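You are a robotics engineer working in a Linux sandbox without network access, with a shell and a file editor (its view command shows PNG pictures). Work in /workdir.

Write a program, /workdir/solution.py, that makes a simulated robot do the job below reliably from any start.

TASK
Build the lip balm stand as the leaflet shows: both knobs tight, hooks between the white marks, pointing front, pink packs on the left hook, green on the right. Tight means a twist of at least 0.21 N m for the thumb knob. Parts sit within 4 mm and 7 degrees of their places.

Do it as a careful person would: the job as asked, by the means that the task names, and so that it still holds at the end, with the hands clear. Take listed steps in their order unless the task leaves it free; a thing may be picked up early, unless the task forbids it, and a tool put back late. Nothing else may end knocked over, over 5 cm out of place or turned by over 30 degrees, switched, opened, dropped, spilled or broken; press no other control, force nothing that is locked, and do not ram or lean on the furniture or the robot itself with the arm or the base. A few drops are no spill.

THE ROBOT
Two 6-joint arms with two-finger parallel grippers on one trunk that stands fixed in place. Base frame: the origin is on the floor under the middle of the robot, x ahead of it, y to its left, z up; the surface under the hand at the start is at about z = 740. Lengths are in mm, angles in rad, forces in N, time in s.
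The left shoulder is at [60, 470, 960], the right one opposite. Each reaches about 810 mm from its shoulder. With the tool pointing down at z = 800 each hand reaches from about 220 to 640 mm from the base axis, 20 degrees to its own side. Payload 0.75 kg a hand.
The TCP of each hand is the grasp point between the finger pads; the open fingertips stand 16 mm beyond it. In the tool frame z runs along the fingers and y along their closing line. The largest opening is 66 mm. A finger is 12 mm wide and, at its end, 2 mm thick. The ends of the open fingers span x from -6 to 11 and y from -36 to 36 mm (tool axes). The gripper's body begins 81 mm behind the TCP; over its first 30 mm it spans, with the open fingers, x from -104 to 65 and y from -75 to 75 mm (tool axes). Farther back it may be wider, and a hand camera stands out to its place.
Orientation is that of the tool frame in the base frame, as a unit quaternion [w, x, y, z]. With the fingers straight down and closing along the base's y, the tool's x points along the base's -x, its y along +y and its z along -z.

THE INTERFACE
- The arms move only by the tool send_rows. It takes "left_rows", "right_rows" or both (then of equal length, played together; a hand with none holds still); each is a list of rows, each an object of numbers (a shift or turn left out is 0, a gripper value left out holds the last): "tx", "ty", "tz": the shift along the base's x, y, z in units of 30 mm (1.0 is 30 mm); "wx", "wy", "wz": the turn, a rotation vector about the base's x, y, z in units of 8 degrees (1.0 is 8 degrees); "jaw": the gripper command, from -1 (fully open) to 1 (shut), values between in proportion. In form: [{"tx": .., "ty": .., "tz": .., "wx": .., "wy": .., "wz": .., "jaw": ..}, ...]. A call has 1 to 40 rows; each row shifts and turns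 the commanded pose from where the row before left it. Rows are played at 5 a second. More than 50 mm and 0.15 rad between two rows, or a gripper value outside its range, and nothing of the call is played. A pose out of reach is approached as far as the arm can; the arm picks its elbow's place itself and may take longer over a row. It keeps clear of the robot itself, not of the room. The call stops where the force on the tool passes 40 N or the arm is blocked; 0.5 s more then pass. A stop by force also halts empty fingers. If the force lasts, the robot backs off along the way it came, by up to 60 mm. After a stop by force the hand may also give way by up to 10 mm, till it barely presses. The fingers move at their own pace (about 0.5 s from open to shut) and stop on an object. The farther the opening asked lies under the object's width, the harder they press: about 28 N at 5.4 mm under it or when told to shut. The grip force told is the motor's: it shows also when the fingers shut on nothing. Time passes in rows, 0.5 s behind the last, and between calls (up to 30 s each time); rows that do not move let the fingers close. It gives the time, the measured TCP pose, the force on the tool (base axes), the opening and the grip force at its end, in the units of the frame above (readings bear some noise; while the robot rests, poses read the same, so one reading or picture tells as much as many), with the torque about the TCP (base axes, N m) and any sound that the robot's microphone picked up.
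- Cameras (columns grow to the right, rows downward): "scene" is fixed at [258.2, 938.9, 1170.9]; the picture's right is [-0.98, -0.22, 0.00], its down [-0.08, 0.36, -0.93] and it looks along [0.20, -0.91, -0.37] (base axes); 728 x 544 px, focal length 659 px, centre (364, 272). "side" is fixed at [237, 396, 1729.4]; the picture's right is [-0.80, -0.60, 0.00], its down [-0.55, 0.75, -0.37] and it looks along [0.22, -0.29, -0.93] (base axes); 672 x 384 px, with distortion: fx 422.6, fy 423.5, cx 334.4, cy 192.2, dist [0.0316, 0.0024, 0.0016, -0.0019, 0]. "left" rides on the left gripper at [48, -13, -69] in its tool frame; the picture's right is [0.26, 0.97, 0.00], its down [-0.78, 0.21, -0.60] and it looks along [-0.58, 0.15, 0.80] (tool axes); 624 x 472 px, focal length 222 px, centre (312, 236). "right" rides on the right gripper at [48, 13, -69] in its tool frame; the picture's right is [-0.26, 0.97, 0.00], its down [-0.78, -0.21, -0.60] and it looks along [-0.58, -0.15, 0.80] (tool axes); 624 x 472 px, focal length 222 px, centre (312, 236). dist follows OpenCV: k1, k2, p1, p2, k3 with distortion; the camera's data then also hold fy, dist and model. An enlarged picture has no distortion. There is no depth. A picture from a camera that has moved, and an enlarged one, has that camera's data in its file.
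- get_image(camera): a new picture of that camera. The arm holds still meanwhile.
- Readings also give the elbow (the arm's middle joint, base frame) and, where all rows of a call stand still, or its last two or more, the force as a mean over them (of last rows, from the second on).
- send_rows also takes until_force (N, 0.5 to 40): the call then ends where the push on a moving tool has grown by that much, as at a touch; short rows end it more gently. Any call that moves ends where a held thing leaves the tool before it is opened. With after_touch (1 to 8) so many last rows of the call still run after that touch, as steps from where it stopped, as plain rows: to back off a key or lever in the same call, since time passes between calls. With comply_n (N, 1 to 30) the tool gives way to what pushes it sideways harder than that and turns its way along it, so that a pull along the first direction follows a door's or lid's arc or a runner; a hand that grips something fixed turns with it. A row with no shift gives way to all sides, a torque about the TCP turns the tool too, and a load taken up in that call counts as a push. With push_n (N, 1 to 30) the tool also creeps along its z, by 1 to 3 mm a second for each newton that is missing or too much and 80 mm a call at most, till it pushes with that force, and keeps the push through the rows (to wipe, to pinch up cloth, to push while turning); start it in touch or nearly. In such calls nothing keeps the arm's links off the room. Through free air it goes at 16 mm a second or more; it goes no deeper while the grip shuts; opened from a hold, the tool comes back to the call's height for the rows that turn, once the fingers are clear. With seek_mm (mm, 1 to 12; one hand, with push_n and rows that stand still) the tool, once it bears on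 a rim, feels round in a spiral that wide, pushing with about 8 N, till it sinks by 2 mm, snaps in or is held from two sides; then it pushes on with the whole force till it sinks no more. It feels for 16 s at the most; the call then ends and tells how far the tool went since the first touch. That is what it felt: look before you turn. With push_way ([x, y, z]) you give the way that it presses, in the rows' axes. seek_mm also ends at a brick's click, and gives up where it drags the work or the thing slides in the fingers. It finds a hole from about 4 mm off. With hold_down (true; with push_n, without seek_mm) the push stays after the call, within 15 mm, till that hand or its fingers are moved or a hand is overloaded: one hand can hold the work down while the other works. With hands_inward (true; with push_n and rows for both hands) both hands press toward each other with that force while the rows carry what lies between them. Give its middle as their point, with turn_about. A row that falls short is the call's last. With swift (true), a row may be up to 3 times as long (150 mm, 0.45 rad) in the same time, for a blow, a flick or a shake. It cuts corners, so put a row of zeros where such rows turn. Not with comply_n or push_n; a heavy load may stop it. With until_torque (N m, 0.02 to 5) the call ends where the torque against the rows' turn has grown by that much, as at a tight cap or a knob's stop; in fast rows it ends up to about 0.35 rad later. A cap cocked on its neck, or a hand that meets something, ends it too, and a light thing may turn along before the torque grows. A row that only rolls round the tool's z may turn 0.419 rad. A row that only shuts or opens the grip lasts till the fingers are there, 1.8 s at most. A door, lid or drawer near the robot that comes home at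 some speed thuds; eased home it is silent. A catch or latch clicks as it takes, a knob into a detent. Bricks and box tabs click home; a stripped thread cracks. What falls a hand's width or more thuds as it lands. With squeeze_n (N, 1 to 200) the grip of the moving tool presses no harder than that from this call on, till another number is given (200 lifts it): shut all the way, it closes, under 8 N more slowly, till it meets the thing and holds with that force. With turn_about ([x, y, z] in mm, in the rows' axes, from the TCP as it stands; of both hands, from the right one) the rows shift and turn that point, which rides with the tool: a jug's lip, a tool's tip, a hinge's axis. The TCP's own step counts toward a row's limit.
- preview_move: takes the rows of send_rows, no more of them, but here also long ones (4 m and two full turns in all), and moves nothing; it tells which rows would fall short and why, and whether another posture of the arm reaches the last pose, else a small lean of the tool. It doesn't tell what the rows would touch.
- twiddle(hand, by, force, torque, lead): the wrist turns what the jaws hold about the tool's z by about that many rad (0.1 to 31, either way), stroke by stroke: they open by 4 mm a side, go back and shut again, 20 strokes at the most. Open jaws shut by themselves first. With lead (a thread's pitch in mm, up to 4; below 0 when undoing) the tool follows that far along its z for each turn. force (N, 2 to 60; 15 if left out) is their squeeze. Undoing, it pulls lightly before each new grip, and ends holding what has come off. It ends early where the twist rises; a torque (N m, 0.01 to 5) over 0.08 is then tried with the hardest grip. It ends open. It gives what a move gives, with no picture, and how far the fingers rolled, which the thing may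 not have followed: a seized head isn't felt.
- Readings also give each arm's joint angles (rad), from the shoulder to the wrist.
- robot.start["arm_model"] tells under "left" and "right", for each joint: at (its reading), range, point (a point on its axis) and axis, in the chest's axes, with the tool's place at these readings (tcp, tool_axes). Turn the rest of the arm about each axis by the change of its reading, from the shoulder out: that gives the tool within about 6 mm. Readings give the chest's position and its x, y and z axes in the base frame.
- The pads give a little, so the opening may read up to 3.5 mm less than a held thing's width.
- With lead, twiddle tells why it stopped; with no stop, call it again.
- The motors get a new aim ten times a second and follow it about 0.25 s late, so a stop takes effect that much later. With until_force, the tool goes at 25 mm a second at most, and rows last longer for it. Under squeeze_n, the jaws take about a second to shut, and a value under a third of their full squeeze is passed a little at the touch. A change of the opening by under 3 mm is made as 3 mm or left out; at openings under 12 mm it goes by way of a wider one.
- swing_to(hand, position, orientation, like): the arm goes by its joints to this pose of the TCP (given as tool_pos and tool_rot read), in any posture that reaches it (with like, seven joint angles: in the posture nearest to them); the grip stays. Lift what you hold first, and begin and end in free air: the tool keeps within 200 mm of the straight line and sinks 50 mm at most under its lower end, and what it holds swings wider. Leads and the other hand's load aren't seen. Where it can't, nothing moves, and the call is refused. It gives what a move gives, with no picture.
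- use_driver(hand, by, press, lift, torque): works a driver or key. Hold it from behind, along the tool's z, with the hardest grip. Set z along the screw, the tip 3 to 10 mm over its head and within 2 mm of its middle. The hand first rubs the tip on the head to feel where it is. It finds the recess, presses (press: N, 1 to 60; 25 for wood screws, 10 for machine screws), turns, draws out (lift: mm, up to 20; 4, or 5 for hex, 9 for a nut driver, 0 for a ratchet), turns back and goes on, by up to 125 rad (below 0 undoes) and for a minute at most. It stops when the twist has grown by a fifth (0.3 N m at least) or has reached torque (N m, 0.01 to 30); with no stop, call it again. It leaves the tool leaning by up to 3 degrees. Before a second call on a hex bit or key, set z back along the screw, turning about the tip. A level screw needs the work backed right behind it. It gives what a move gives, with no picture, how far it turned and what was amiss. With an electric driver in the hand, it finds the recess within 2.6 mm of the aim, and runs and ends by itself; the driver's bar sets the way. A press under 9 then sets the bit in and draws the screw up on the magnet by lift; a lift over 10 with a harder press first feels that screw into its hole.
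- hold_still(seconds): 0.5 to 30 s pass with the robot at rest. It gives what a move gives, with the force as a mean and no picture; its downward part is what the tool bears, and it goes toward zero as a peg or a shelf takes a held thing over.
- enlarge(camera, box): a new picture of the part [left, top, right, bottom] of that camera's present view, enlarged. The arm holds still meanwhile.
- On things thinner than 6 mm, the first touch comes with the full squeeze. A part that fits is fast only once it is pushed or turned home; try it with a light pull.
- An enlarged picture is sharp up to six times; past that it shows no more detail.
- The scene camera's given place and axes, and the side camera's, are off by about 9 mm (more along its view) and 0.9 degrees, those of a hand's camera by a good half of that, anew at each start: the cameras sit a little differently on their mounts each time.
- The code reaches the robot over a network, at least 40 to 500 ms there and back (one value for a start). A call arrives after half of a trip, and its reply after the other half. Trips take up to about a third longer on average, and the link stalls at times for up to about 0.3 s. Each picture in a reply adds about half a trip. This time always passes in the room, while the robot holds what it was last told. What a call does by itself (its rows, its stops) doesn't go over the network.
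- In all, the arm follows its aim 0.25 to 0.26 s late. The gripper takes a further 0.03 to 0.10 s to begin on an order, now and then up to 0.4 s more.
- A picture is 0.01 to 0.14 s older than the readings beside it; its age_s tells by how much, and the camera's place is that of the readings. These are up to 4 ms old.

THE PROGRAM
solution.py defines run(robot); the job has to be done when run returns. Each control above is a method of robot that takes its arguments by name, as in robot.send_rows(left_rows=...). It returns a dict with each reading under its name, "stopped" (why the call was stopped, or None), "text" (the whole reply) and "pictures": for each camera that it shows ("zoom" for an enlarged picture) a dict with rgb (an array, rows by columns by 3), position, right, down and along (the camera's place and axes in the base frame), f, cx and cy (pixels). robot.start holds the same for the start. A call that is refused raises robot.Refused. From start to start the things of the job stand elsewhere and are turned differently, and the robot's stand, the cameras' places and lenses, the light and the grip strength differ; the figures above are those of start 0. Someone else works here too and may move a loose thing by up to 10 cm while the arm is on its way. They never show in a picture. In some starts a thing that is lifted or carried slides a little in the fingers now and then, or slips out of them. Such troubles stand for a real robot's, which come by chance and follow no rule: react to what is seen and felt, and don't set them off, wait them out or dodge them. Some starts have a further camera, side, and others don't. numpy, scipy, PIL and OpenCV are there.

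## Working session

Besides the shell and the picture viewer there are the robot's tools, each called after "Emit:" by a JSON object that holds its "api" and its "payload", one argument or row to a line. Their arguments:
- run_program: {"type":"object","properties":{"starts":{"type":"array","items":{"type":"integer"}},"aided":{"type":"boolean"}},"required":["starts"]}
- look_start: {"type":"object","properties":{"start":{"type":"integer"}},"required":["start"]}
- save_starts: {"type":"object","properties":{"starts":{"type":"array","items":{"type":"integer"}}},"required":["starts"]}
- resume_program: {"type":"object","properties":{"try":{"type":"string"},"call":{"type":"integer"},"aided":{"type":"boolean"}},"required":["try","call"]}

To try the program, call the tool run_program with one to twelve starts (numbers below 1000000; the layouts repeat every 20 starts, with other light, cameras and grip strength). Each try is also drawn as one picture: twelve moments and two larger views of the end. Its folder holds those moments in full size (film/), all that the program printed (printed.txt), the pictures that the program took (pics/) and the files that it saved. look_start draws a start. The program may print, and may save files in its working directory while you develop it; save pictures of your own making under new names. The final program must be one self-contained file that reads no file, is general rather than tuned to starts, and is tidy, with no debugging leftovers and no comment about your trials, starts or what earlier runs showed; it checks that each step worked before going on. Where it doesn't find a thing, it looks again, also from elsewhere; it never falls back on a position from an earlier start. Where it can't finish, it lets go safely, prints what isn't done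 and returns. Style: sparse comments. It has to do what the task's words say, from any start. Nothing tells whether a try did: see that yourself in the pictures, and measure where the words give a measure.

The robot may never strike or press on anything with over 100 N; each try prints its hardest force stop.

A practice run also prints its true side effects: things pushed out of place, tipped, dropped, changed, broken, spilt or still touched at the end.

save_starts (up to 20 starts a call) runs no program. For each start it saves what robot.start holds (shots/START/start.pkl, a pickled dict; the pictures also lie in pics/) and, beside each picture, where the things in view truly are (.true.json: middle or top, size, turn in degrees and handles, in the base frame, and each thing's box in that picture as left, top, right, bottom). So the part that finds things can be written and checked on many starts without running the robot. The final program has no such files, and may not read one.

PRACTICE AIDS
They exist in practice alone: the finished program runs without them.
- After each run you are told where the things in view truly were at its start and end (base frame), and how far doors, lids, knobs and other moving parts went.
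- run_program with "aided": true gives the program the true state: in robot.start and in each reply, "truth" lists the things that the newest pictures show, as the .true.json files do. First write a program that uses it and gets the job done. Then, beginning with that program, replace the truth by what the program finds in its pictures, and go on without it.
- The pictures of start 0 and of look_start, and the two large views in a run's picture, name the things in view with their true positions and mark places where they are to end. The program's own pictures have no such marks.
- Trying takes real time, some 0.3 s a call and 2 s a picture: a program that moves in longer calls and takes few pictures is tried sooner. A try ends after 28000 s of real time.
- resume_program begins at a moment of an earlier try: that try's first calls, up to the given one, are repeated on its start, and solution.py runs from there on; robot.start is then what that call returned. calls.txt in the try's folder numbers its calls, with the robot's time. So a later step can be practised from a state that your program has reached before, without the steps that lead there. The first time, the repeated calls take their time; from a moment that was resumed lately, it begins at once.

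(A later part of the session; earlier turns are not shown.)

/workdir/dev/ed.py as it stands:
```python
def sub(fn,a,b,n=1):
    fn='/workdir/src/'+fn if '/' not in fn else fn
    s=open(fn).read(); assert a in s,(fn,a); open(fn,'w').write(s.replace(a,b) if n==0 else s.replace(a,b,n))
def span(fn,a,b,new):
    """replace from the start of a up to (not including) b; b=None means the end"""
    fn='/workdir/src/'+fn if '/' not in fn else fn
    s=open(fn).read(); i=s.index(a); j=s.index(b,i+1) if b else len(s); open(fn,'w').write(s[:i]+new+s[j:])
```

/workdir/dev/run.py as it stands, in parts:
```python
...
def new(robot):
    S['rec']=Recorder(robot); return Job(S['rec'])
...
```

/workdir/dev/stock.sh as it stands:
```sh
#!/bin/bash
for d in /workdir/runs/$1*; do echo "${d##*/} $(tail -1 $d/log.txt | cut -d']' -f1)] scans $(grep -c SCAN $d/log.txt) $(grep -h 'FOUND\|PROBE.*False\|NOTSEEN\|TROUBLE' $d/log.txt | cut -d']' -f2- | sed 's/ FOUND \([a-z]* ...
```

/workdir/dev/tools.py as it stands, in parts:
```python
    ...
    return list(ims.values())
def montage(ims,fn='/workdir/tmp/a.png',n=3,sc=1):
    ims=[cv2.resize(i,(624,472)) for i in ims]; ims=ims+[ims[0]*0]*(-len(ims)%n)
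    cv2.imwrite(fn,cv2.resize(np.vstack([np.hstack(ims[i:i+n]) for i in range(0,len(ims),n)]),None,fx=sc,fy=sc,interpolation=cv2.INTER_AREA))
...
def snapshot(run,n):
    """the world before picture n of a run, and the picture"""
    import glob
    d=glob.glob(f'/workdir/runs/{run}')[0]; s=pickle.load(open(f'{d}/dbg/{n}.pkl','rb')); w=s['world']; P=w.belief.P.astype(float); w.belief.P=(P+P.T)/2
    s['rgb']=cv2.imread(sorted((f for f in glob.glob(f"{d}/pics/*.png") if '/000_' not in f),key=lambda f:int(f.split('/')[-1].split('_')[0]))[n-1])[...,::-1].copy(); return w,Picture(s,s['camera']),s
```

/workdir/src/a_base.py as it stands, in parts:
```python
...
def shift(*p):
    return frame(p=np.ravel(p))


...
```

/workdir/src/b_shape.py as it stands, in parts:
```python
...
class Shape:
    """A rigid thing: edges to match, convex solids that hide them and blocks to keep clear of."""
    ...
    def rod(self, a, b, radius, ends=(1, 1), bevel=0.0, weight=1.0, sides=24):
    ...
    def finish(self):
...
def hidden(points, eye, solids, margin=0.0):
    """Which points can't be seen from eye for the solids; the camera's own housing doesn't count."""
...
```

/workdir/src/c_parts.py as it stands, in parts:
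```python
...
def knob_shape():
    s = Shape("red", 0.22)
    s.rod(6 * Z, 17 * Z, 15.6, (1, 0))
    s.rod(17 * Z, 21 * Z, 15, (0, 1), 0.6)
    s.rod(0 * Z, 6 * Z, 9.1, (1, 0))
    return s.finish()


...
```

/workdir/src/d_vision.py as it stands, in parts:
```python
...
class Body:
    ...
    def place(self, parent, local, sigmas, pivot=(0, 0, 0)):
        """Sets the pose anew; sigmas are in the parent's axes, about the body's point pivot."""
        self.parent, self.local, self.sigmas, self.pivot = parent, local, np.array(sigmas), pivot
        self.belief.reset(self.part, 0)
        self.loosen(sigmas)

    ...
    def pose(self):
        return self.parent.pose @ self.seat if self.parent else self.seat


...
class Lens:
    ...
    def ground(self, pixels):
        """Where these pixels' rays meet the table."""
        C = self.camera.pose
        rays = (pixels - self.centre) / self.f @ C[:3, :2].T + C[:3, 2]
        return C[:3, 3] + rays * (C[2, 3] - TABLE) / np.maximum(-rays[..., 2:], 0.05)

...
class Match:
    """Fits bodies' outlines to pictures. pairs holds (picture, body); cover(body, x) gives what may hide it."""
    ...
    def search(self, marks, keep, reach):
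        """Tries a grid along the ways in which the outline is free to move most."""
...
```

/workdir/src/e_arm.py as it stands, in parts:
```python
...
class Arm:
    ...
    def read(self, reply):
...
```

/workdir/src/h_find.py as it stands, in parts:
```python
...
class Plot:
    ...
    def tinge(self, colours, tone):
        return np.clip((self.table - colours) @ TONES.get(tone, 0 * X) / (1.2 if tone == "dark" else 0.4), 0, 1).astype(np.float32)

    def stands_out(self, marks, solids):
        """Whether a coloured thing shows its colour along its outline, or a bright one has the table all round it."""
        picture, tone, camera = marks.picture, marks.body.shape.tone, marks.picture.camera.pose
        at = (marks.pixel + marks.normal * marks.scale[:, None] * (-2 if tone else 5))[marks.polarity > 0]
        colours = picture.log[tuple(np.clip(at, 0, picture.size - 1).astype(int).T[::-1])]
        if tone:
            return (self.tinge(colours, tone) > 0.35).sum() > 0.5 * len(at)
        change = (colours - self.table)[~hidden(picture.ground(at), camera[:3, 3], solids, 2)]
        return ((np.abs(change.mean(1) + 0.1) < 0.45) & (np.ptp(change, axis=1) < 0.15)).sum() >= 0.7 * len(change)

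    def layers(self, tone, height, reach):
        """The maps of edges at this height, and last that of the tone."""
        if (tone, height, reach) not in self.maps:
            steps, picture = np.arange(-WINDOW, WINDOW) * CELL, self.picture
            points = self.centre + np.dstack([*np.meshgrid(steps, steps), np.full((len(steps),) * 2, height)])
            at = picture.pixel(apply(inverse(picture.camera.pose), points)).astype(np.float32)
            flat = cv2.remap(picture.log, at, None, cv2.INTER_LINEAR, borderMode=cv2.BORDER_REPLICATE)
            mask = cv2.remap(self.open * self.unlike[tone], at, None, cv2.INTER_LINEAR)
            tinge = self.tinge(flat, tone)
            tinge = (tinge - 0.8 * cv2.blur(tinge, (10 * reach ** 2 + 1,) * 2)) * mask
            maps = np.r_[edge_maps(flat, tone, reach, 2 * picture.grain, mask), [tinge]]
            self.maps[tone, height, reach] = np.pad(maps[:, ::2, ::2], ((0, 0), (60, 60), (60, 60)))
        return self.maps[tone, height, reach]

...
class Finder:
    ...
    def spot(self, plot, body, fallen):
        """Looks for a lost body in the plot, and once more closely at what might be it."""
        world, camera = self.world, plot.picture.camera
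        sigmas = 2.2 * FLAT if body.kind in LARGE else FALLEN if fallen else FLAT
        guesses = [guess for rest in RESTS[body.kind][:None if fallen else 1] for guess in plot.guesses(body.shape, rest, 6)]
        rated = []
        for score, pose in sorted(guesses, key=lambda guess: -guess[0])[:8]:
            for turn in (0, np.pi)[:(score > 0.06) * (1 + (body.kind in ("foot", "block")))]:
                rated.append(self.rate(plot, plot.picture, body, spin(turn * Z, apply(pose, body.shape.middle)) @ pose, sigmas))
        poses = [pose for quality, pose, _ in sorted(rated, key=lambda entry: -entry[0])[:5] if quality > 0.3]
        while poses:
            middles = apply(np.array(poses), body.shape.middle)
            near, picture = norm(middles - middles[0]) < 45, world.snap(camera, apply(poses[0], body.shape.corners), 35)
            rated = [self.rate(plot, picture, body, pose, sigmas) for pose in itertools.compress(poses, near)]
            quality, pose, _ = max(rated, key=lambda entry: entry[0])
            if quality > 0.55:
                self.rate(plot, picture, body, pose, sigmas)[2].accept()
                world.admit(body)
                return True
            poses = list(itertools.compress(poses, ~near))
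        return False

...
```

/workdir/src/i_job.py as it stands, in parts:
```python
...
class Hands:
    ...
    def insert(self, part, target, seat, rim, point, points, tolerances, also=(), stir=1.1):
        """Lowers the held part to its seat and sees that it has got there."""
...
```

Emit:
{"api": "run_program", "payload": {
  "starts": [2,4,7,8,9,10],
  "aided": true
}}

```text
start 2: the program ran to its end; ended at 66 s after 50 calls; force stops 0; side effects: none; picture: runs/027_start2/film.png
truly, at the start (base frame, mm): stand foot middle [543.0, 202.0, 764.0], turned -96.0 degrees; square post middle [525.0, 368.0, 748.0], turned -92.0 degrees; square post middle [518.0, 431.0, 748.0], turned -100.0 degrees; cross bar middle [375.0, 187.0, 750.0], turned 62.0 degrees; display hook middle [552.0, -26.0, 787.0], turned -98.0 degrees; lip balm pack middle [355.0, 2.0, 801.0], turned -98.0 degrees; lip balm pack middle [407.0, -90.0, 801.0], turned -98.0 degrees; display hook middle [540.0, -109.0, 787.0], turned -98.0 degrees; lip balm pack middle [343.0, -81.0, 801.0], turned -98.0 degrees; lip balm pack middle [419.0, -7.0, 801.0], turned -98.0 degrees; thumb knob middle [307.0, 337.0, 750.0], turned -135.0 degrees; thumb knob middle [372.0, 366.0, 750.0], turned 81.0 degrees; parts block middle [470.0, -57.0, 768.0], turned -98.0 degrees; lotion pump middle [398.0, 534.0, 815.0], turned 0.0 degrees; lotion pump middle [473.0, 534.0, 815.0], turned 0.0 degrees; lotion pump middle [548.0, 534.0, 815.0], turned 0.0 degrees
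truly, at the end (base frame, mm): stand foot middle [543.0, 202.0, 764.0], turned -96.0 degrees; square post middle [525.0, 368.0, 748.0], turned -92.0 degrees; square post middle [518.0, 431.0, 748.0], turned -100.0 degrees; cross bar middle [375.0, 187.0, 750.0], turned 62.0 degrees; display hook middle [552.0, -26.0, 787.0], turned -98.0 degrees; lip balm pack middle [355.0, 2.0, 801.0], turned -98.0 degrees; lip balm pack middle [407.0, -90.0, 801.0], turned -98.0 degrees; display hook middle [540.0, -109.0, 787.0], turned -98.0 degrees; lip balm pack middle [343.0, -81.0, 801.0], turned -98.0 degrees; lip balm pack middle [419.0, -7.0, 801.0], turned -98.0 degrees; thumb knob middle [307.0, 337.0, 750.0], turned -135.0 degrees; thumb knob middle [372.0, 366.0, 750.0], turned 81.0 degrees; lotion pump middle [548.0, 534.0, 815.0], turned 0.0 degrees; lotion pump middle [473.0, 534.0, 815.0], turned 0.0 degrees; stand leaflet middle [755.0, 261.0, 873.0], turned -89.0 degrees; lotion pump middle [398.0, 534.0, 815.0], turned 0.0 degrees

start 4: the program ran to its end; ended at 63 s after 53 calls; force stops 0; side effects: none; picture: runs/027_start4/film.png
truly, at the start (base frame, mm): stand foot middle [510.0, 170.0, 764.0], turned 95.0 degrees; square post middle [520.0, 315.0, 748.0], turned -90.0 degrees; square post middle [491.0, 412.0, 748.0], turned -88.0 degrees; cross bar middle [323.0, 33.0, 750.0], turned -100.0 degrees; display hook middle [634.0, -105.0, 787.0], turned -112.0 degrees; lip balm pack middle [449.0, -32.0, 801.0], turned -112.0 degrees; lip balm pack middle [478.0, -134.0, 801.0], turned -112.0 degrees; display hook middle [603.0, -183.0, 787.0], turned -112.0 degrees; lip balm pack middle [418.0, -110.0, 801.0], turned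 -112.0 degrees; lip balm pack middle [510.0, -56.0, 801.0], turned -112.0 degrees; thumb knob middle [315.0, 268.0, 750.0], turned 70.0 degrees; thumb knob middle [325.0, 346.0, 750.0], turned 85.0 degrees; parts block middle [547.0, -116.0, 768.0], turned -112.0 degrees
truly, at the end (base frame, mm): stand foot middle [510.0, 170.0, 764.0], turned 95.0 degrees; square post middle [520.0, 315.0, 748.0], turned -90.0 degrees; square post middle [491.0, 412.0, 748.0], turned -88.0 degrees; cross bar middle [323.0, 33.0, 750.0], turned -100.0 degrees; display hook middle [634.0, -105.0, 787.0], turned -112.0 degrees; lip balm pack middle [449.0, -32.0, 801.0], turned -112.0 degrees; lip balm pack middle [478.0, -134.0, 801.0], turned -112.0 degrees; display hook middle [603.0, -183.0, 787.0], turned -112.0 degrees; lip balm pack middle [418.0, -110.0, 801.0], turned -112.0 degrees; lip balm pack middle [510.0, -56.0, 801.0], turned -112.0 degrees; thumb knob middle [315.0, 268.0, 750.0], turned 70.0 degrees; thumb knob middle [325.0, 346.0, 750.0], turned 85.0 degrees; parts block middle [547.0, -116.0, 768.0], turned -112.0 degrees; stand leaflet middle [761.0, 257.0, 873.0], turned -92.0 degrees

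start 7: the program ran to its end; ended at 47 s after 41 calls; force stops 0; side effects: none; picture: runs/027_start7/film.png
truly, at the start (base frame, mm): stand foot middle [548.0, 169.0, 764.0], turned -92.0 degrees; square post middle [520.0, 315.0, 748.0], turned -90.0 degrees; square post middle [495.0, 390.0, 748.0], turned -96.0 degrees; cross bar middle [350.0, 153.0, 750.0], turned -58.0 degrees; display hook middle [556.0, -22.0, 787.0], turned -94.0 degrees; lip balm pack middle [358.0, -10.0, 801.0], turned -94.0 degrees; lip balm pack middle [418.0, -98.0, 801.0], turned -94.0 degrees; display hook middle [551.0, -106.0, 787.0], turned -94.0 degrees; lip balm pack middle [353.0, -94.0, 801.0], turned -94.0 degrees; lip balm pack middle [423.0, -14.0, 801.0], turned -94.0 degrees; thumb knob middle [337.0, 292.0, 750.0], turned 111.0 degrees; thumb knob middle [317.0, 417.0, 750.0], turned 104.0 degrees; lotion pump middle [398.0, 484.0, 815.0], turned 0.0 degrees; lotion pump middle [473.0, 484.0, 815.0], turned 0.0 degrees; lotion pump middle [548.0, 484.0, 815.0], turned 0.0 degrees; pump rack middle [473.0, 490.0, 785.0], turned -90.0 degrees
truly, at the end (base frame, mm): stand foot middle [548.0, 169.0, 764.0], turned -92.0 degrees; square post middle [520.0, 315.0, 748.0], turned -90.0 degrees; square post middle [495.0, 390.0, 748.0], turned -96.0 degrees; cross bar middle [350.0, 153.0, 750.0], turned -58.0 degrees; display hook middle [556.0, -22.0, 787.0], turned -94.0 degrees; lip balm pack middle [358.0, -10.0, 801.0], turned -94.0 degrees; lip balm pack middle [418.0, -98.0, 801.0], turned -94.0 degrees; display hook middle [551.0, -106.0, 787.0], turned -94.0 degrees; lip balm pack middle [353.0, -94.0, 801.0], turned -94.0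 degrees; lip balm pack middle [423.0, -14.0, 801.0], turned -94.0 degrees; thumb knob middle [337.0, 292.0, 750.0], turned 111.0 degrees; thumb knob middle [317.0, 417.0, 750.0], turned 104.0 degrees; stand leaflet middle [754.0, 202.0, 873.0], turned -87.0 degrees; parts block middle [477.0, -60.0, 768.0], turned -94.0 degrees; lotion pump middle [548.0, 484.0, 815.0], turned 0.0 degrees; lotion pump middle [473.0, 484.0, 815.0], turned 0.0 degrees

start 8: the program ran to its end; ended at 52 s after 44 calls; force stops 0; side effects: none; picture: runs/027_start8/film.png
truly, at the start (base frame, mm): stand foot middle [514.0, 196.0, 764.0], turned 179.0 degrees; square post middle [506.0, 311.0, 748.0], turned -92.0 degrees; square post middle [516.0, 403.0, 748.0], turned -79.0 degrees; cross bar middle [323.0, 126.0, 750.0], turned -71.0 degrees; display hook middle [522.0, -37.0, 787.0], turned -87.0 degrees; lip balm pack middle [323.0, -47.0, 801.0], turned -87.0 degrees; lip balm pack middle [393.0, -128.0, 801.0], turned -87.0 degrees; display hook middle [526.0, -121.0, 787.0], turned -87.0 degrees; lip balm pack middle [328.0, -131.0, 801.0], turned -87.0 degrees; lip balm pack middle [388.0, -44.0, 801.0], turned -87.0 degrees; thumb knob middle [324.0, 324.0, 750.0], turned 59.0 degrees; thumb knob middle [320.0, 399.0, 750.0], turned 76.0 degrees; lotion pump middle [398.0, 484.0, 815.0], turned 0.0 degrees; lotion pump middle [473.0, 484.0, 815.0], turned 0.0 degrees; parts block middle [447.0, -83.0, 768.0], turned -87.0 degrees; lotion pump middle [548.0, 484.0, 815.0], turned 0.0 degrees
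truly, at the end (base frame, mm): stand foot middle [514.0, 196.0, 764.0], turned 179.0 degrees; square post middle [506.0, 311.0, 748.0], turned -92.0 degrees; square post middle [516.0, 403.0, 748.0], turned -79.0 degrees; cross bar middle [323.0, 126.0, 750.0], turned -71.0 degrees; display hook middle [522.0, -37.0, 787.0], turned -87.0 degrees; lip balm pack middle [323.0, -47.0, 801.0], turned -87.0 degrees; lip balm pack middle [393.0, -128.0, 801.0], turned -87.0 degrees; display hook middle [526.0, -121.0, 787.0], turned -87.0 degrees; lip balm pack middle [328.0, -131.0, 801.0], turned -87.0 degrees; lip balm pack middle [388.0, -44.0, 801.0], turned -87.0 degrees; thumb knob middle [324.0, 324.0, 750.0], turned 59.0 degrees; thumb knob middle [320.0, 399.0, 750.0], turned 76.0 degrees; lotion pump middle [398.0, 484.0, 815.0], turned 0.0 degrees; lotion pump middle [473.0, 484.0, 815.0], turned 0.0 degrees; parts block middle [447.0, -83.0, 768.0], turned -87.0 degrees; pump rack middle [473.0, 490.0, 785.0], turned -90.0 degrees

start 9: the program ran to its end; ended at 77 s after 52 calls; force stops 0; side effects: none; picture: runs/027_start9/film.png
truly, at the start (base frame, mm): stand foot middle [479.0, 202.0, 764.0], turned 123.0 degrees; square post middle [525.0, 377.0, 748.0], turned -90.0 degrees; square post middle [488.0, 416.0, 748.0], turned -92.0 degrees; cross bar middle [296.0, 205.0, 750.0], turned 84.0 degrees; display hook middle [508.0, -20.0, 787.0], turned -85.0 degrees; lip balm pack middle [310.0, -35.0, 801.0], turned -85.0 degrees; lip balm pack middle [381.0, -114.0, 801.0], turned -85.0 degrees; display hook middle [515.0, -103.0, 787.0], turned -85.0 degrees; lip balm pack middle [317.0, -119.0, 801.0], turned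 -85.0 degrees; lip balm pack middle [375.0, -30.0, 801.0], turned -85.0 degrees; thumb knob middle [318.0, 379.0, 750.0], turned 107.0 degrees; thumb knob middle [310.0, 469.0, 750.0], turned 10.0 degrees; parts block middle [435.0, -67.0, 768.0], turned -85.0 degrees; lotion pump middle [398.0, 534.0, 815.0], turned 0.0 degrees; lotion pump middle [473.0, 534.0, 815.0], turned 0.0 degrees; lotion pump middle [548.0, 534.0, 815.0], turned 0.0 degrees
truly, at the end (base frame, mm): stand foot middle [479.0, 202.0, 764.0], turned 123.0 degrees; square post middle [525.0, 377.0, 748.0], turned -90.0 degrees; square post middle [488.0, 416.0, 748.0], turned -92.0 degrees; cross bar middle [296.0, 205.0, 750.0], turned 84.0 degrees; display hook middle [508.0, -20.0, 787.0], turned -85.0 degrees; lip balm pack middle [310.0, -35.0, 801.0], turned -85.0 degrees; lip balm pack middle [381.0, -114.0, 801.0], turned -85.0 degrees; display hook middle [515.0, -103.0, 787.0], turned -85.0 degrees; lip balm pack middle [317.0, -119.0, 801.0], turned -85.0 degrees; lip balm pack middle [375.0, -30.0, 801.0], turned -85.0 degrees; thumb knob middle [318.0, 379.0, 750.0], turned 107.0 degrees; thumb knob middle [310.0, 469.0, 750.0], turned 10.0 degrees; lotion pump middle [548.0, 534.0, 815.0], turned 0.0 degrees; lotion pump middle [473.0, 534.0, 815.0], turned 0.0 degrees; stand leaflet middle [751.0, 306.0, 873.0], turned -90.0 degrees; parts block middle [435.0, -67.0, 768.0], turned -85.0 degrees

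start 10: the program ran to its end; ended at 93 s after 70 calls; force stops 0; side effects: none; picture: runs/027_start10/film.png
truly, at the start (base frame, mm): stand foot middle [578.0, 20.0, 764.0], turned 91.0 degrees; square post middle [569.0, 176.0, 748.0], turned -88.0 degrees; square post middle [570.0, 265.0, 748.0], turned -81.0 degrees; cross bar middle [405.0, 23.0, 750.0], turned -70.0 degrees; display hook middle [694.0, -224.0, 787.0], turned -94.0 degrees; lip balm pack middle [496.0, -211.0, 801.0], turned -94.0 degrees; lip balm pack middle [555.0, -299.0, 801.0], turned -94.0 degrees; display hook middle [689.0, -307.0, 787.0], turned -94.0 degrees; lip balm pack middle [490.0, -294.0, 801.0], turned -94.0 degrees; lip balm pack middle [561.0, -215.0, 801.0], turned -94.0 degrees; thumb knob middle [377.0, 161.0, 750.0], turned 92.0 degrees; thumb knob middle [419.0, 258.0, 750.0], turned 62.0 degrees; lotion pump middle [448.0, 334.0, 815.0], turned 0.0 degrees; parts block middle [615.0, -261.0, 768.0], turned -94.0 degrees; lotion pump middle [523.0, 334.0, 815.0], turned 0.0 degrees
truly, at the end (base frame, mm): stand foot middle [578.0, 20.0, 764.0], turned 91.0 degrees; square post middle [569.0, 176.0, 748.0], turned -88.0 degrees; square post middle [570.0, 265.0, 748.0], turned -81.0 degrees; cross bar middle [405.0, 23.0, 750.0], turned -70.0 degrees; display hook middle [694.0, -224.0, 787.0], turned -94.0 degrees; lip balm pack middle [496.0, -211.0, 801.0], turned -94.0 degrees; lip balm pack middle [555.0, -299.0, 801.0], turned -94.0 degrees; display hook middle [689.0, -307.0, 787.0], turned -94.0 degrees; lip balm pack middle [490.0, -294.0, 801.0], turned -94.0 degrees; lip balm pack middle [561.0, -215.0, 801.0],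 turned -94.0 degrees; thumb knob middle [377.0, 161.0, 750.0], turned 92.0 degrees; thumb knob middle [419.0, 258.0, 750.0], turned 62.0 degrees; lotion pump middle [598.0, 334.0, 815.0], turned 0.0 degrees; lotion pump middle [523.0, 334.0, 815.0], turned 0.0 degrees; lotion pump middle [448.0, 334.0, 815.0], turned 0.0 degrees; pump rack middle [523.0, 340.0, 785.0], turned -90.0 degrees
```

```bash
cd /workdir; dev/stock.sh 027; grep -h "veto" runs/027*/log.txt | cut -d']' -f2- | awk '{print $3,$4}' | sort | uniq -c | sort -k2,2 -k3,3r | awk '{printf "%s %s x%s; ",$2,$3,$1}' | cut -c1-700; echo; grep -h -B1 "FOUND" runs/027*/log.txt | grep rate | awk '{print $6,$7}' | sort | tr '\n' ' '
cat > solution.py <<'E'
import sys; sys.path.insert(0,'/workdir/dev')
from run import *
@guarded
def run(robot):
    new(robot).run()
E
```

```text
027_start10 [70 t89 c22] scans 7 block[-7 10 -0 ] bar[-16 4 0 ] foot[0 -12 0 ] rack[19 -7 21] knob[-0 -1 0] post[-275 -38 -0 ] knob[-0 -0 0] post[169 196 -0 ] 
027_start2 [50 t63 c18] scans 7 block[-13 2 -0] foot[-7 -1 0 ] knob[-11 -1 0] knob[-11 0 0] bar[-7 -1 0] rackNone post[-7 4 -0] post[-7 3 -0] 
027_start4 [53 t62 c19] scans 5 block[7 0 -0] foot[1 6 0 ] rack[-6 6 21] post[-1 7 -0] knob[-6 2 0] knob[-4 2 0] post[-5 5 0 ] bar[-1 1 0] 
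027_start7 [41 t44 c15] scans 3 block[2 -0 -0 ] foot[3 5 0 ] knob[2 9 0] knob[3 8 0] bar[3 6 0] rack[-3 7 21] post[-0 7 -0] post[0 7 -0] 
027_start8 [44 t49 c17] scans 4 block[15 -2 -0 ] foot[2 8 -0 ] knob[-1 8 0] knob[-1 7 0] rack[3 9 21] post[4 8 0 ] bar[0 2 0 ] post[1 1 -0 ] 
027_start9 [52 t75 c18] scans 7 block[-4 -4 -0 ] foot[-0 -7 -0 ] knob[-2 -5 0] bar[0 -8 0] knob[6 -4 0] rackNone post[5 -7 -0 ] post[2 -6 -0] 
block q0.44 x1; block q0.42 x2; block q0.41 x1; foot q0.44 x1; foot q0.43 x1; knob q0.95 x1; knob q0.80 x1; knob q0.74 x1; knob q0.67 x1; knob q0.63 x1; knob q0.60 x1; knob q0.57 x1; knob q0.54 x1; knob q0.53 x1; knob q0.50 x2; knob q0.48 x1; knob q0.44 x2; knob q0.43 x2; knob q0.42 x1; knob q0.41 x1; post q0.98 x1; post q0.97 x1; post q0.62 x1; post q0.53 x1; post q0.52 x2; post q0.51 x1; post q0.48 x2; post q0.47 x1; post q0.46 x2; post q0.45 x2; post q0.44 x2; post q0.43 x1; post q0.42 x3; post q0.40 x2; 

bar q0.72 bar q0.76 bar q0.77 bar q0.80 bar q0.85 bar q0.90 block q0.70 block q0.71 block q0.72 block q0.75 block q0.77 block q0.77 foot q0.58 foot q0.76 foot q0.76 foot q0.81 foot q0.86 foot q0.86 knob q0.56 knob q0.57 knob q0.58 knob q0.59 knob q0.59 knob q0.59 knob q0.61 knob q0.61 knob q0.63 knob q0.66 knob q0.66 knob q0.74 post q0.56 post q0.57 post q0.64 post q0.65 post q0.66 post q0.68 post q0.72 post q0.75 post q0.75 post q0.76 post q0.78 post q0.86 rack q0.74 rack q0.83 rack q0.84 rack q0.85 rack q0.87 rack q0.90 
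```

```bash
cd /workdir; grep -h -B4 "FOUND post" runs/027_start10/log.txt | cut -c1-120; grep "veto.*post q0.[5-9]" runs/027*/log.txt | cut -c1-120; grep -h -B1 "FOUND knob" runs/027_start{2,4}/log.txt | cut -c1-80
```

```text
[58 t72 c18]    rate pic45 post q0.50 [299. -40. 748.] [-0. -1.  0.] [ 1. -0. -0.]
[59 t72 c18]    rate pic46 post q0.43 [299. 159. 748.] [-0. -1.  0.] [ 1. -0. -0.]
[60 t72 c18]    rate pic47 post q0.56 [294. 226. 748.] [ 0.  1. -0.] [-1.  0. -0.]
[60 t72 c18]    rate pic47 post q0.56 [294. 226. 748.] [ 0.  1. -0.] [-1.  0. -0.]
[60 t72 c18] FOUND post [293.9 114.1 748. ] 179.9 [-275.8  -38.9   -0. ]
--
[68 t89 c22]    rate pic53 post q0.30 [540. 259. 748.] [1.  0.2 0. ] [-0.2  1.   0. ]
[69 t89 c22]    rate pic54 post q0.33 [553. 542. 748.] [0. 1. 0.] [-1.  0. -0.]
[70 t89 c22]    rate pic55 post q0.58 [740. 462. 748.] [ 0.  1. -0.] [-1.  0. -0.]
[70 t89 c22]    rate pic55 post q0.57 [740. 462. 748.] [ 0.  1. -0.] [-1.  0. -0.]
[70 t89 c22] FOUND post [738.9 349.6 748. ] 179.7 [169.5 196.6  -0. ]
runs/027_start10/log.txt:[60 t72 c19]    veto pic42 post q0.51 [300.  48. 748.]
runs/027_start10/log.txt:[67 t89 c21]    veto pic51 post q0.97 [465. 313. 748.]
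runs/027_start2/log.txt:[43 t53 c15]    veto pic30 post q0.98 [ 431. -128.  748.]
runs/027_start2/log.txt:[43 t53 c15]    veto pic30 post q0.62 [ 445. -104.  748.]
runs/027_start2/log.txt:[46 t58 c16]    veto pic32 post q0.52 [ 129. -252.  748.]
runs/027_start9/log.txt:[23 t30 c11]    veto pic14 post q0.52 [568. 186. 748.]
runs/027_start9/log.txt:[46 t64 c16]    veto pic33 post q0.53 [250. 124. 748.]
[17 t17 c7]    rate pic11 knob q0.59 [296. 335. 750.] [-0.  0.  1.] [-0.5 -0.9  
[17 t17 c7] FOUND knob [295.6 335.4 740. ] -118.0 [-11.4  -1.6   0.5]
--
[18 t17 c7]    rate pic12 knob q0.61 [360. 366. 750.] [0. 0. 1.] [ 0.9 -0.4  0. 
[18 t17 c7] FOUND knob [360.4 366.4 740. ] -21.7 [-11.6   0.4   0.5]
--
[48 t53 c16]    rate pic36 knob q0.74 [319. 349. 751.] [-0. -0.  1.] [ 0.9 -0.4 
[48 t53 c16] FOUND knob [318.8 348.6 740. ] -21.1 [-6.2  2.6  0.5]
--
[49 t53 c16]    rate pic37 knob q0.66 [310. 270. 750.] [0. 0. 1.] [ 0.9 -0.4  0.
[49 t53 c16] FOUND knob [310.4 270.2 740. ] -22.6 [-4.6  2.2  0.5]
```

```bash
cd /workdir; export OMP_NUM_THREADS=1; cat > dev/show.py <<'E'
"""show.py RUN pic numbers... [RUN pics...] -> tmp/a.png"""
import sys,glob,cv2,numpy as np
ims=[]
for n in sys.argv[1:]:
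    if '_' in n: d=(glob.glob(f'/workdir/runs/{n}')+glob.glob(f'/workdir/runs/{n}*'))[0]; tag=n.split('start')[-1]; continue
    im=cv2.resize(cv2.imread(f'{d}/dbg/{n}.jpg'),(520,392),interpolation=cv2.INTER_AREA); im=(255*(im/255.)**.7).astype(np.uint8); cv2.putText(im,tag+':'+n,(5,22),0,.8,(255,0,255),2); ims.append(im)
n=3 if len(ims)>4 or len(ims)==3 else min(2,len(ims)); ims+=[ims[0]*0]*(-len(ims)%n)
cv2.imwrite('/workdir/tmp/a.png',np.vstack([np.hstack(ims[i:i+n]) for i in range(0,len(ims),n)]))
E
python dev/show.py 027_start10 42 47 51 55 027_start2 11 12
```

```text
(no output)
```

View /workdir/tmp/a.png

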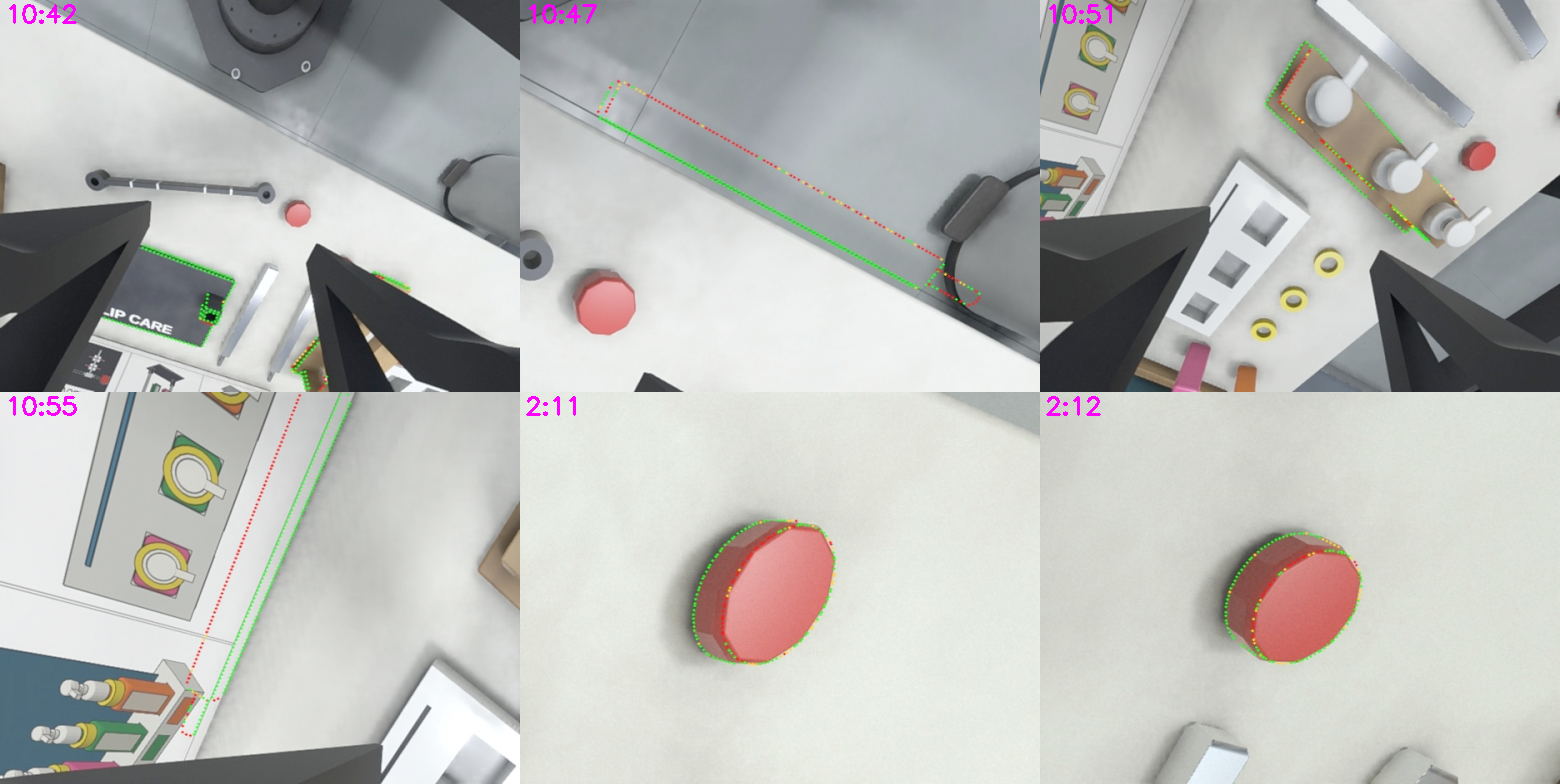

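```bash
cd /workdir; export OMP_NUM_THREADS=1; cat > tmp/t5.py <<'E'
import sys,re,glob; sys.path.insert(0,'/workdir/dev')
from tools import *
L=[]
for d in sorted(glob.glob('/workdir/runs/027*')):
    t=open(d+'/log.txt').read().split('\n')
    for a,b in zip(t,t[1:]):
        if 'FOUND knob' in b: L.append((snapshot(d.split('/')[-1],int(re.search(r'pic(\d+)',a)[1])),np.array(re.search(r'knob \[(.*?)\]',b)[1].split(),float)))
def shape(r1,r2,z1,top,bev,z0=6):
    s = Shape("red",0.22); s.rod(z0 * Z, z1 * Z, r1, (1, 0))
    if z1<top: s.rod(z1 * Z, top * Z, r2, (0, 1), bev)
    s.rod(0 * Z, z0 * Z, 9.1, (1, 0)); return s.finish()
def score(s):
    o=[]
    for (w,p,_),at in L:
        b=[b for b in w.lost if b.kind=='knob'][0]; b.shape=s; b.place(None,shift(at),FLAT/3,s.middle); b.tie(p.camera); o.append(Match(w.belief,[(p,b)],w.cover).run(2).quality)
    return np.array(o)
for a in [(15.6,15,17,21,.6),(15.6,14.4,19,21,0),(15.6,14,19,21,0),(15.6,13.6,19,21,0),(15.6,15.6,17,21,1.5),(15.6,15.6,17,21,2.5),(15.6,15.6,17,21,3.5),(15.6,15.2,17,21,1.5),(15.6,15.6,17,20,.6),(15.6,15.6,17,19.5,.3),(15.6,14.6,19,21,.3)]:
    o=score(shape(*a)); print(a,o.mean().round(3),o.min().round(2))
E
python tmp/t5.py; python - <<'E'
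import cv2,glob,numpy as np
def pic(d,n): return cv2.imread(sorted((f for f in glob.glob(f"runs/{d}/pics/*.png") if '/000_' not in f),key=lambda f:int(f.split('/')[-1].split('_')[0]))[n-1])
cv2.imwrite('tmp/a.png',np.hstack([cv2.resize(pic('027_start2',n)[130:350,190:420],None,fx=2.5,fy=2.5) for n in (11,12)]))
E
```

```text
(15.6, 15, 17, 21, 0.6) 0.609 0.55
(15.6, 14.4, 19, 21, 0) 0.68 0.34
(15.6, 14, 19, 21, 0) 0.619 0.29
(15.6, 13.6, 19, 21, 0) 0.42 0.26
(15.6, 15.6, 17, 21, 1.5) 0.485 0.36
(15.6, 15.6, 17, 21, 2.5) 0.533 0.41
(15.6, 15.6, 17, 21, 3.5) 0.556 0.43
(15.6, 15.2, 17, 21, 1.5) 0.609 0.55
(15.6, 15.6, 17, 20, 0.6) 0.544 0.37
(15.6, 15.6, 17, 19.5, 0.3) 0.574 0.37
(15.6, 14.6, 19, 21, 0.3) 0.68 0.42
```

View /workdir/tmp/a.png

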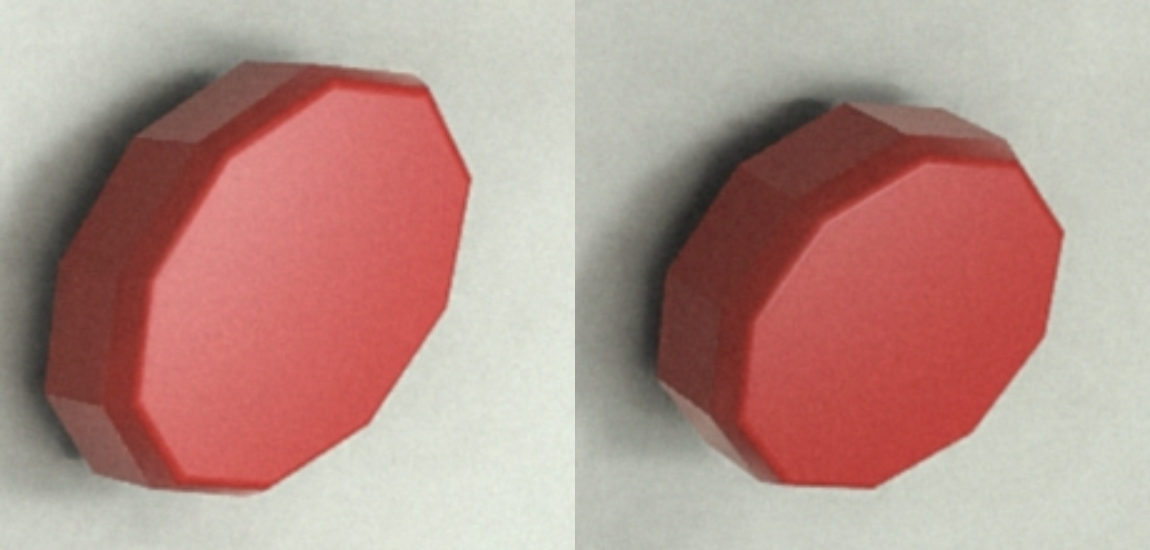

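```bash
cd /workdir; export OMP_NUM_THREADS=1; python - <<'E'
s=open('tmp/t5.py').read()
s=s.replace('r1, (1, 0))','r1, (1, w))').replace('bev,z0=6','bev,w,z0=6')
s=s[:s.index('for a in [(15')]+'''for a in [(15.6,r,z,21,b,w) for r,b in ((14.2,0),(14.5,0),(14.7,.3)) for z in (17,18.5) for w in (.15,.5)]+[(15.4,14.4,18,21,0,.3),(15.8,14.4,18,21,0,.3),(15.6,14.4,18,21,0,.3,7),(15.6,14.4,18,21,0,.3,5)]:
    o=score(shape(*a)); print(a,o.mean().round(3),o.min().round(2))
'''
open('tmp/t5.py','w').write(s)
E
python tmp/t5.py
```

```text
(15.6, 14.2, 17, 21, 0, 0.15) 0.663 0.31
(15.6, 14.2, 17, 21, 0, 0.5) 0.653 0.32
(15.6, 14.2, 18.5, 21, 0, 0.15) 0.655 0.33
(15.6, 14.2, 18.5, 21, 0, 0.5) 0.626 0.32
(15.6, 14.5, 17, 21, 0, 0.15) 0.663 0.37
(15.6, 14.5, 17, 21, 0, 0.5) 0.659 0.39
(15.6, 14.5, 18.5, 21, 0, 0.15) 0.651 0.33
(15.6, 14.5, 18.5, 21, 0, 0.5) 0.628 0.38
(15.6, 14.7, 17, 21, 0.3, 0.15) 0.661 0.53
(15.6, 14.7, 17, 21, 0.3, 0.5) 0.655 0.53
(15.6, 14.7, 18.5, 21, 0.3, 0.15) 0.648 0.53
(15.6, 14.7, 18.5, 21, 0.3, 0.5) 0.622 0.5
(15.4, 14.4, 18, 21, 0, 0.3) 0.646 0.34
(15.8, 14.4, 18, 21, 0, 0.3) 0.647 0.34
(15.6, 14.4, 18, 21, 0, 0.3, 7) 0.603 0.35
(15.6, 14.4, 18, 21, 0, 0.3, 5) 0.636 0.35
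```

```bash
cd /workdir; export OMP_NUM_THREADS=1; cat > tmp/e.py <<'E'
import sys; sys.path.insert(0,'/workdir/dev')
from ed import *
sub('c_parts.py','''    s.rod(6 * Z, 17 * Z, 15.6, (1, 0))
    s.rod(17 * Z, 21 * Z, 15, (0, 1), 0.6)''','''    s.rod(6 * Z, 17 * Z, 15.6, (1, 0.3))
    s.rod(17 * Z, 21 * Z, 14.75, (0, 1), 0.3)''')
sub('c_parts.py','Shape("red", 0.22)','Shape("red", 0.25)')
span('h_find.py','    def stands_out(','    def layers(','''    def stands_out(self, marks, solids):
        """Whether a coloured thing shows its colour along its outline, or a bright one two sides with the table beyond."""
        picture, tone, outer = marks.picture, marks.body.shape.tone, marks.polarity > 0
        at = (marks.pixel + marks.normal * marks.scale[:, None] * (-2 if tone else 5))[outer]
        colours = picture.log[tuple(np.clip(at, 0, picture.size - 1).astype(int).T[::-1])]
        if tone:
            return (self.tinge(colours, tone) > 0.35).sum() > 0.5 * len(at)
        side = marks.normal @ np.linalg.eigh(marks.normal.T @ marks.normal)[1][:, 1] > 0
        closed = all(marks.hits[outer & k].sum() > 0.35 * (outer & k).sum() for k in (side, ~side))
        change = (colours - self.table)[~hidden(picture.ground(at), picture.camera.pose[:3, 3], solids, 2)]
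        return closed and ((np.abs(change.mean(1) + 0.1) < 0.45) & (np.ptp(change, axis=1) < 0.15)).sum() >= 0.7 * len(change)

''')
sub('h_find.py','if quality > 0.55:','if quality > (0.5 if body.shape.tone else 0.58):')
E
python tmp/e.py
```

```text
(no output)
```

Emit:
{"api": "run_program", "payload": {
  "starts": [0,2,3,5],
  "aided": true
}}

```text
start 0: the program ran to its end; ended at 1556 s after 1027 calls; force stops 0; side effects: none; picture: runs/028_start0/film.png
truly, at the start (base frame, mm): stand foot middle [512.0, 185.0, 764.0], turned 170.0 degrees; square post middle [547.0, 328.0, 748.0], turned -93.0 degrees; square post middle [543.0, 402.0, 748.0], turned -101.0 degrees; cross bar middle [342.0, 163.0, 750.0], turned -91.0 degrees; display hook middle [572.0, -56.0, 787.0], turned -83.0 degrees; lip balm pack middle [375.0, -80.0, 801.0], turned -83.0 degrees; lip balm pack middle [449.0, -156.0, 801.0], turned -83.0 degrees; display hook middle [582.0, -140.0, 787.0], turned -83.0 degrees; lip balm pack middle [385.0, -163.0, 801.0], turned -83.0 degrees; lip balm pack middle [439.0, -72.0, 801.0], turned -83.0 degrees; thumb knob middle [313.0, 332.0, 750.0], turned 64.0 degrees; thumb knob middle [355.0, 405.0, 750.0], turned 56.0 degrees; lotion pump middle [398.0, 484.0, 815.0], turned 0.0 degrees; lotion pump middle [473.0, 484.0, 815.0], turned 0.0 degrees; lotion pump middle [548.0, 484.0, 815.0], turned 0.0 degrees; pump rack middle [473.0, 490.0, 785.0], turned -90.0 degrees
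truly, at the end (base frame, mm): stand foot middle [449.0, 148.0, 764.0], turned -97.0 degrees; square post middle [490.0, 242.0, 864.0], turned -7.0 degrees; square post middle [466.0, 46.0, 864.0], turned -98.0 degrees; cross bar middle [477.0, 143.0, 952.0], turned -97.0 degrees; display hook middle [429.0, 106.0, 953.0], turned -97.0 degrees; lip balm pack middle [454.0, 188.0, 904.0], turned -97.0 degrees; lip balm pack middle [425.0, 192.0, 905.0], turned -97.0 degrees; display hook middle [439.0, 190.0, 953.0], turned -97.0 degrees; lip balm pack middle [443.0, 105.0, 904.0], turned -100.0 degrees; lip balm pack middle [414.0, 108.0, 905.0], turned -97.0 degrees; thumb knob middle [465.0, 46.0, 972.0], turned -168.0 degrees; thumb knob middle [489.0, 242.0, 972.0], turned -4.0 degrees; lotion pump middle [398.0, 484.0, 815.0], turned 0.0 degrees; lotion pump middle [473.0, 484.0, 815.0], turned 0.0 degrees; lotion pump middle [548.0, 484.0, 815.0], turned 0.0 degrees; pump rack middle [473.0, 490.0, 785.0], turned -90.0 degrees
Trying again: the straight way is out of reach
The stand is built.

start 2: the program ran to its end; ended at 1172 s after 689 calls; force stops 0; side effects: none; picture: runs/028_start2/film.png
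truly, at the start (base frame, mm): stand foot middle [543.0, 202.0, 764.0], turned -96.0 degrees; square post middle [525.0, 368.0, 748.0], turned -92.0 degrees; square post middle [518.0, 431.0, 748.0], turned -100.0 degrees; cross bar middle [375.0, 187.0, 750.0], turned 62.0 degrees; display hook middle [552.0, -26.0, 787.0], turned -98.0 degrees; lip balm pack middle [355.0, 2.0, 801.0], turned -98.0 degrees; lip balm pack middle [407.0, -90.0, 801.0], turned -98.0 degrees; display hook middle [540.0, -109.0, 787.0], turned -98.0 degrees; lip balm pack middle [343.0, -81.0, 801.0], turned -98.0 degrees; lip balm pack middle [419.0, -7.0, 801.0], turned -98.0 degrees; thumb knob middle [307.0, 337.0, 750.0], turned -135.0 degrees; thumb knob middle [372.0, 366.0, 750.0], turned 81.0 degrees; parts block middle [470.0, -57.0, 768.0], turned -98.0 degrees; lotion pump middle [398.0, 534.0, 815.0], turned 0.0 degrees; lotion pump middle [473.0, 534.0, 815.0], turned 0.0 degrees; lotion pump middle [548.0, 534.0, 815.0], turned 0.0 degrees
truly, at the end (base frame, mm): stand foot middle [543.0, 202.0, 764.0], turned -96.0 degrees; square post middle [525.0, 368.0, 748.0], turned -92.0 degrees; square post middle [518.0, 431.0, 748.0], turned -100.0 degrees; cross bar middle [375.0, 187.0, 750.0], turned 62.0 degrees; display hook middle [541.0, -22.0, 787.0], turned -95.0 degrees; lip balm pack middle [345.0, -7.0, 801.0], turned -95.0 degrees; lip balm pack middle [392.0, -95.0, 801.0], turned -95.0 degrees; display hook middle [534.0, -106.0, 787.0], turned -95.0 degrees; lip balm pack middle [338.0, -90.0, 801.0], turned -95.0 degrees; lip balm pack middle [399.0, -11.0, 801.0], turned -95.0 degrees; thumb knob middle [307.0, 337.0, 750.0], turned -135.0 degrees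; thumb knob middle [372.0, 366.0, 750.0], turned 81.0 degrees; lotion pump middle [398.0, 534.0, 815.0], turned 0.0 degrees; lotion pump middle [473.0, 534.0, 815.0], turned 0.0 degrees; teal t-shirt middle [475.0, -429.0, 763.0], its own corners (two of the hem, then the upper outer ends) [[398.0, -478.0, 742.0], [484.0, -509.0, 755.0], [557.0, -492.0, 751.0], [407.0, -346.0, 741.0]], the middle of its top edge [586.0, -423.0, 754.0], 24% lying open; lotion pump middle [548.0, 534.0, 815.0], turned 0.0 degrees
Trying again: the hook can't be found
Trying again: the pink pack can't be found
Trying again: the pink pack can't be found
Trying again: the pink pack can't be found
Trying again: the pink pack can't be found
Trying again: the pink pack can't be found
Trying again: the pink pack can't be found
Trying again: the pink pack can't be found
Not done: left post, right post, cross bar, left knob, right knob, left hook, right hook, rear pink pack, rear green pack, front pink pack, front green pack

start 3: the program ran to its end; ended at 1815 s after 1034 calls; force stops 0; side effects: none; picture: runs/028_start3/film.png
truly, at the start (base frame, mm): stand foot middle [468.0, 99.0, 764.0], turned -86.0 degrees; square post middle [470.0, 267.0, 748.0], turned -87.0 degrees; square post middle [431.0, 354.0, 748.0], turned -77.0 degrees; cross bar middle [295.0, 93.0, 750.0], turned -72.0 degrees; display hook middle [543.0, -118.0, 787.0], turned -89.0 degrees; lip balm pack middle [344.0, -121.0, 801.0], turned -89.0 degrees; lip balm pack middle [410.0, -204.0, 801.0], turned -89.0 degrees; display hook middle [544.0, -202.0, 787.0], turned -89.0 degrees; lip balm pack middle [346.0, -205.0, 801.0], turned -89.0 degrees; lip balm pack middle [409.0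, -120.0, 801.0], turned -89.0 degrees; thumb knob middle [317.0, 244.0, 750.0], turned -8.0 degrees; thumb knob middle [269.0, 395.0, 750.0], turned 10.0 degrees; lotion pump middle [348.0, 434.0, 815.0], turned 0.0 degrees; lotion pump middle [423.0, 434.0, 815.0], turned 0.0 degrees; lotion pump middle [498.0, 434.0, 815.0], turned 0.0 degrees; pump rack middle [423.0, 440.0, 785.0], turned -90.0 degrees
truly, at the end (base frame, mm): stand foot middle [461.0, 134.0, 764.0], turned -92.0 degrees; square post middle [487.0, 35.0, 864.0], turned 176.0 degrees; square post middle [495.0, 231.0, 864.0], turned -94.0 degrees; cross bar middle [490.0, 133.0, 952.0], turned 88.0 degrees; display hook middle [445.0, 91.0, 953.0], turned -92.0 degrees; lip balm pack middle [463.0, 176.0, 904.0], turned -92.0 degrees; lip balm pack middle [433.0, 178.0, 905.0], turned -93.0 degrees; display hook middle [449.0, 177.0, 953.0], turned -92.0 degrees; lip balm pack middle [460.0, 90.0, 904.0], turned -92.0 degrees; lip balm pack middle [431.0, 91.0, 905.0], turned -92.0 degrees; thumb knob middle [495.0, 231.0, 972.0], turned 2.0 degrees; thumb knob middle [486.0, 35.0, 972.0], turned -151.0 degrees; lotion pump middle [348.0, 434.0, 815.0], turned 0.0 degrees; lotion pump middle [423.0, 434.0, 815.0], turned 0.0 degrees; lotion pump middle [498.0, 434.0, 815.0], turned 0.0 degrees; pump rack middle [423.0, 440.0, 785.0], turned -90.0 degrees
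Trying again: the cross bar has slipped out
The stand is built.

start 5: the program ran to its end; ended at 1866 s after 1103 calls; force stops 0; side effects: none; picture: runs/028_start5/film.png
truly, at the start (base frame, mm): stand foot middle [539.0, 146.0, 764.0], turned -94.0 degrees; square post middle [520.0, 315.0, 748.0], turned -90.0 degrees; square post middle [498.0, 400.0, 748.0], turned -84.0 degrees; cross bar middle [359.0, 164.0, 750.0], turned -121.0 degrees; display hook middle [601.0, -86.0, 787.0], turned -106.0 degrees; lip balm pack middle [410.0, -32.0, 801.0], turned -106.0 degrees; lip balm pack middle [449.0, -131.0, 801.0], turned -106.0 degrees; display hook middle [578.0, -167.0, 787.0], turned -106.0 degrees; lip balm pack middle [387.0, -113.0, 801.0], turned -106.0 degrees; lip balm pack middle [472.0, -50.0, 801.0], turned -106.0 degrees; thumb knob middle [346.0, 316.0, 750.0], turned -61.0 degrees; thumb knob middle [345.0, 410.0, 750.0], turned 153.0 degrees; lotion pump middle [398.0, 484.0, 815.0], turned 0.0 degrees; lotion pump middle [473.0, 484.0, 815.0], turned 0.0 degrees; lotion pump middle [548.0, 484.0, 815.0], turned 0.0 degrees; pump rack middle [473.0, 490.0, 785.0], turned -90.0 degrees
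truly, at the end (base frame, mm): stand foot middle [502.0, 146.0, 764.0], turned -76.0 degrees; square post middle [555.0, 59.0, 864.0], turned -77.0 degrees; square post middle [506.0, 248.0, 864.0], turned -76.0 degrees; cross bar middle [530.0, 154.0, 952.0], turned -76.0 degrees; display hook middle [478.0, 185.0, 953.0], turned -76.0 degrees; lip balm pack middle [492.0, 189.0, 904.0], turned -76.0 degrees; lip balm pack middle [462.0, 181.0, 905.0], turned -76.0 degrees; display hook middle [498.0, 104.0, 953.0], turned -76.0 degrees; lip balm pack middle [513.0, 108.0, 904.0], turned -76.0 degrees; lip balm pack middle [484.0, 100.0, 905.0], turned -75.0 degrees; thumb knob middle [506.0, 248.0, 972.0], turned 69.0 degrees; thumb knob middle [555.0, 58.0, 972.0], turned 83.0 degrees; lotion pump middle [398.0, 484.0, 815.0], turned 0.0 degrees; lotion pump middle [473.0, 484.0, 815.0], turned 0.0 degrees; lotion pump middle [548.0, 484.0, 815.0], turned 0.0 degrees; pump rack middle [473.0, 490.0, 785.0], turned -90.0 degrees
Trying again: the thumb knob isn't where it should be
The stand is built.
```

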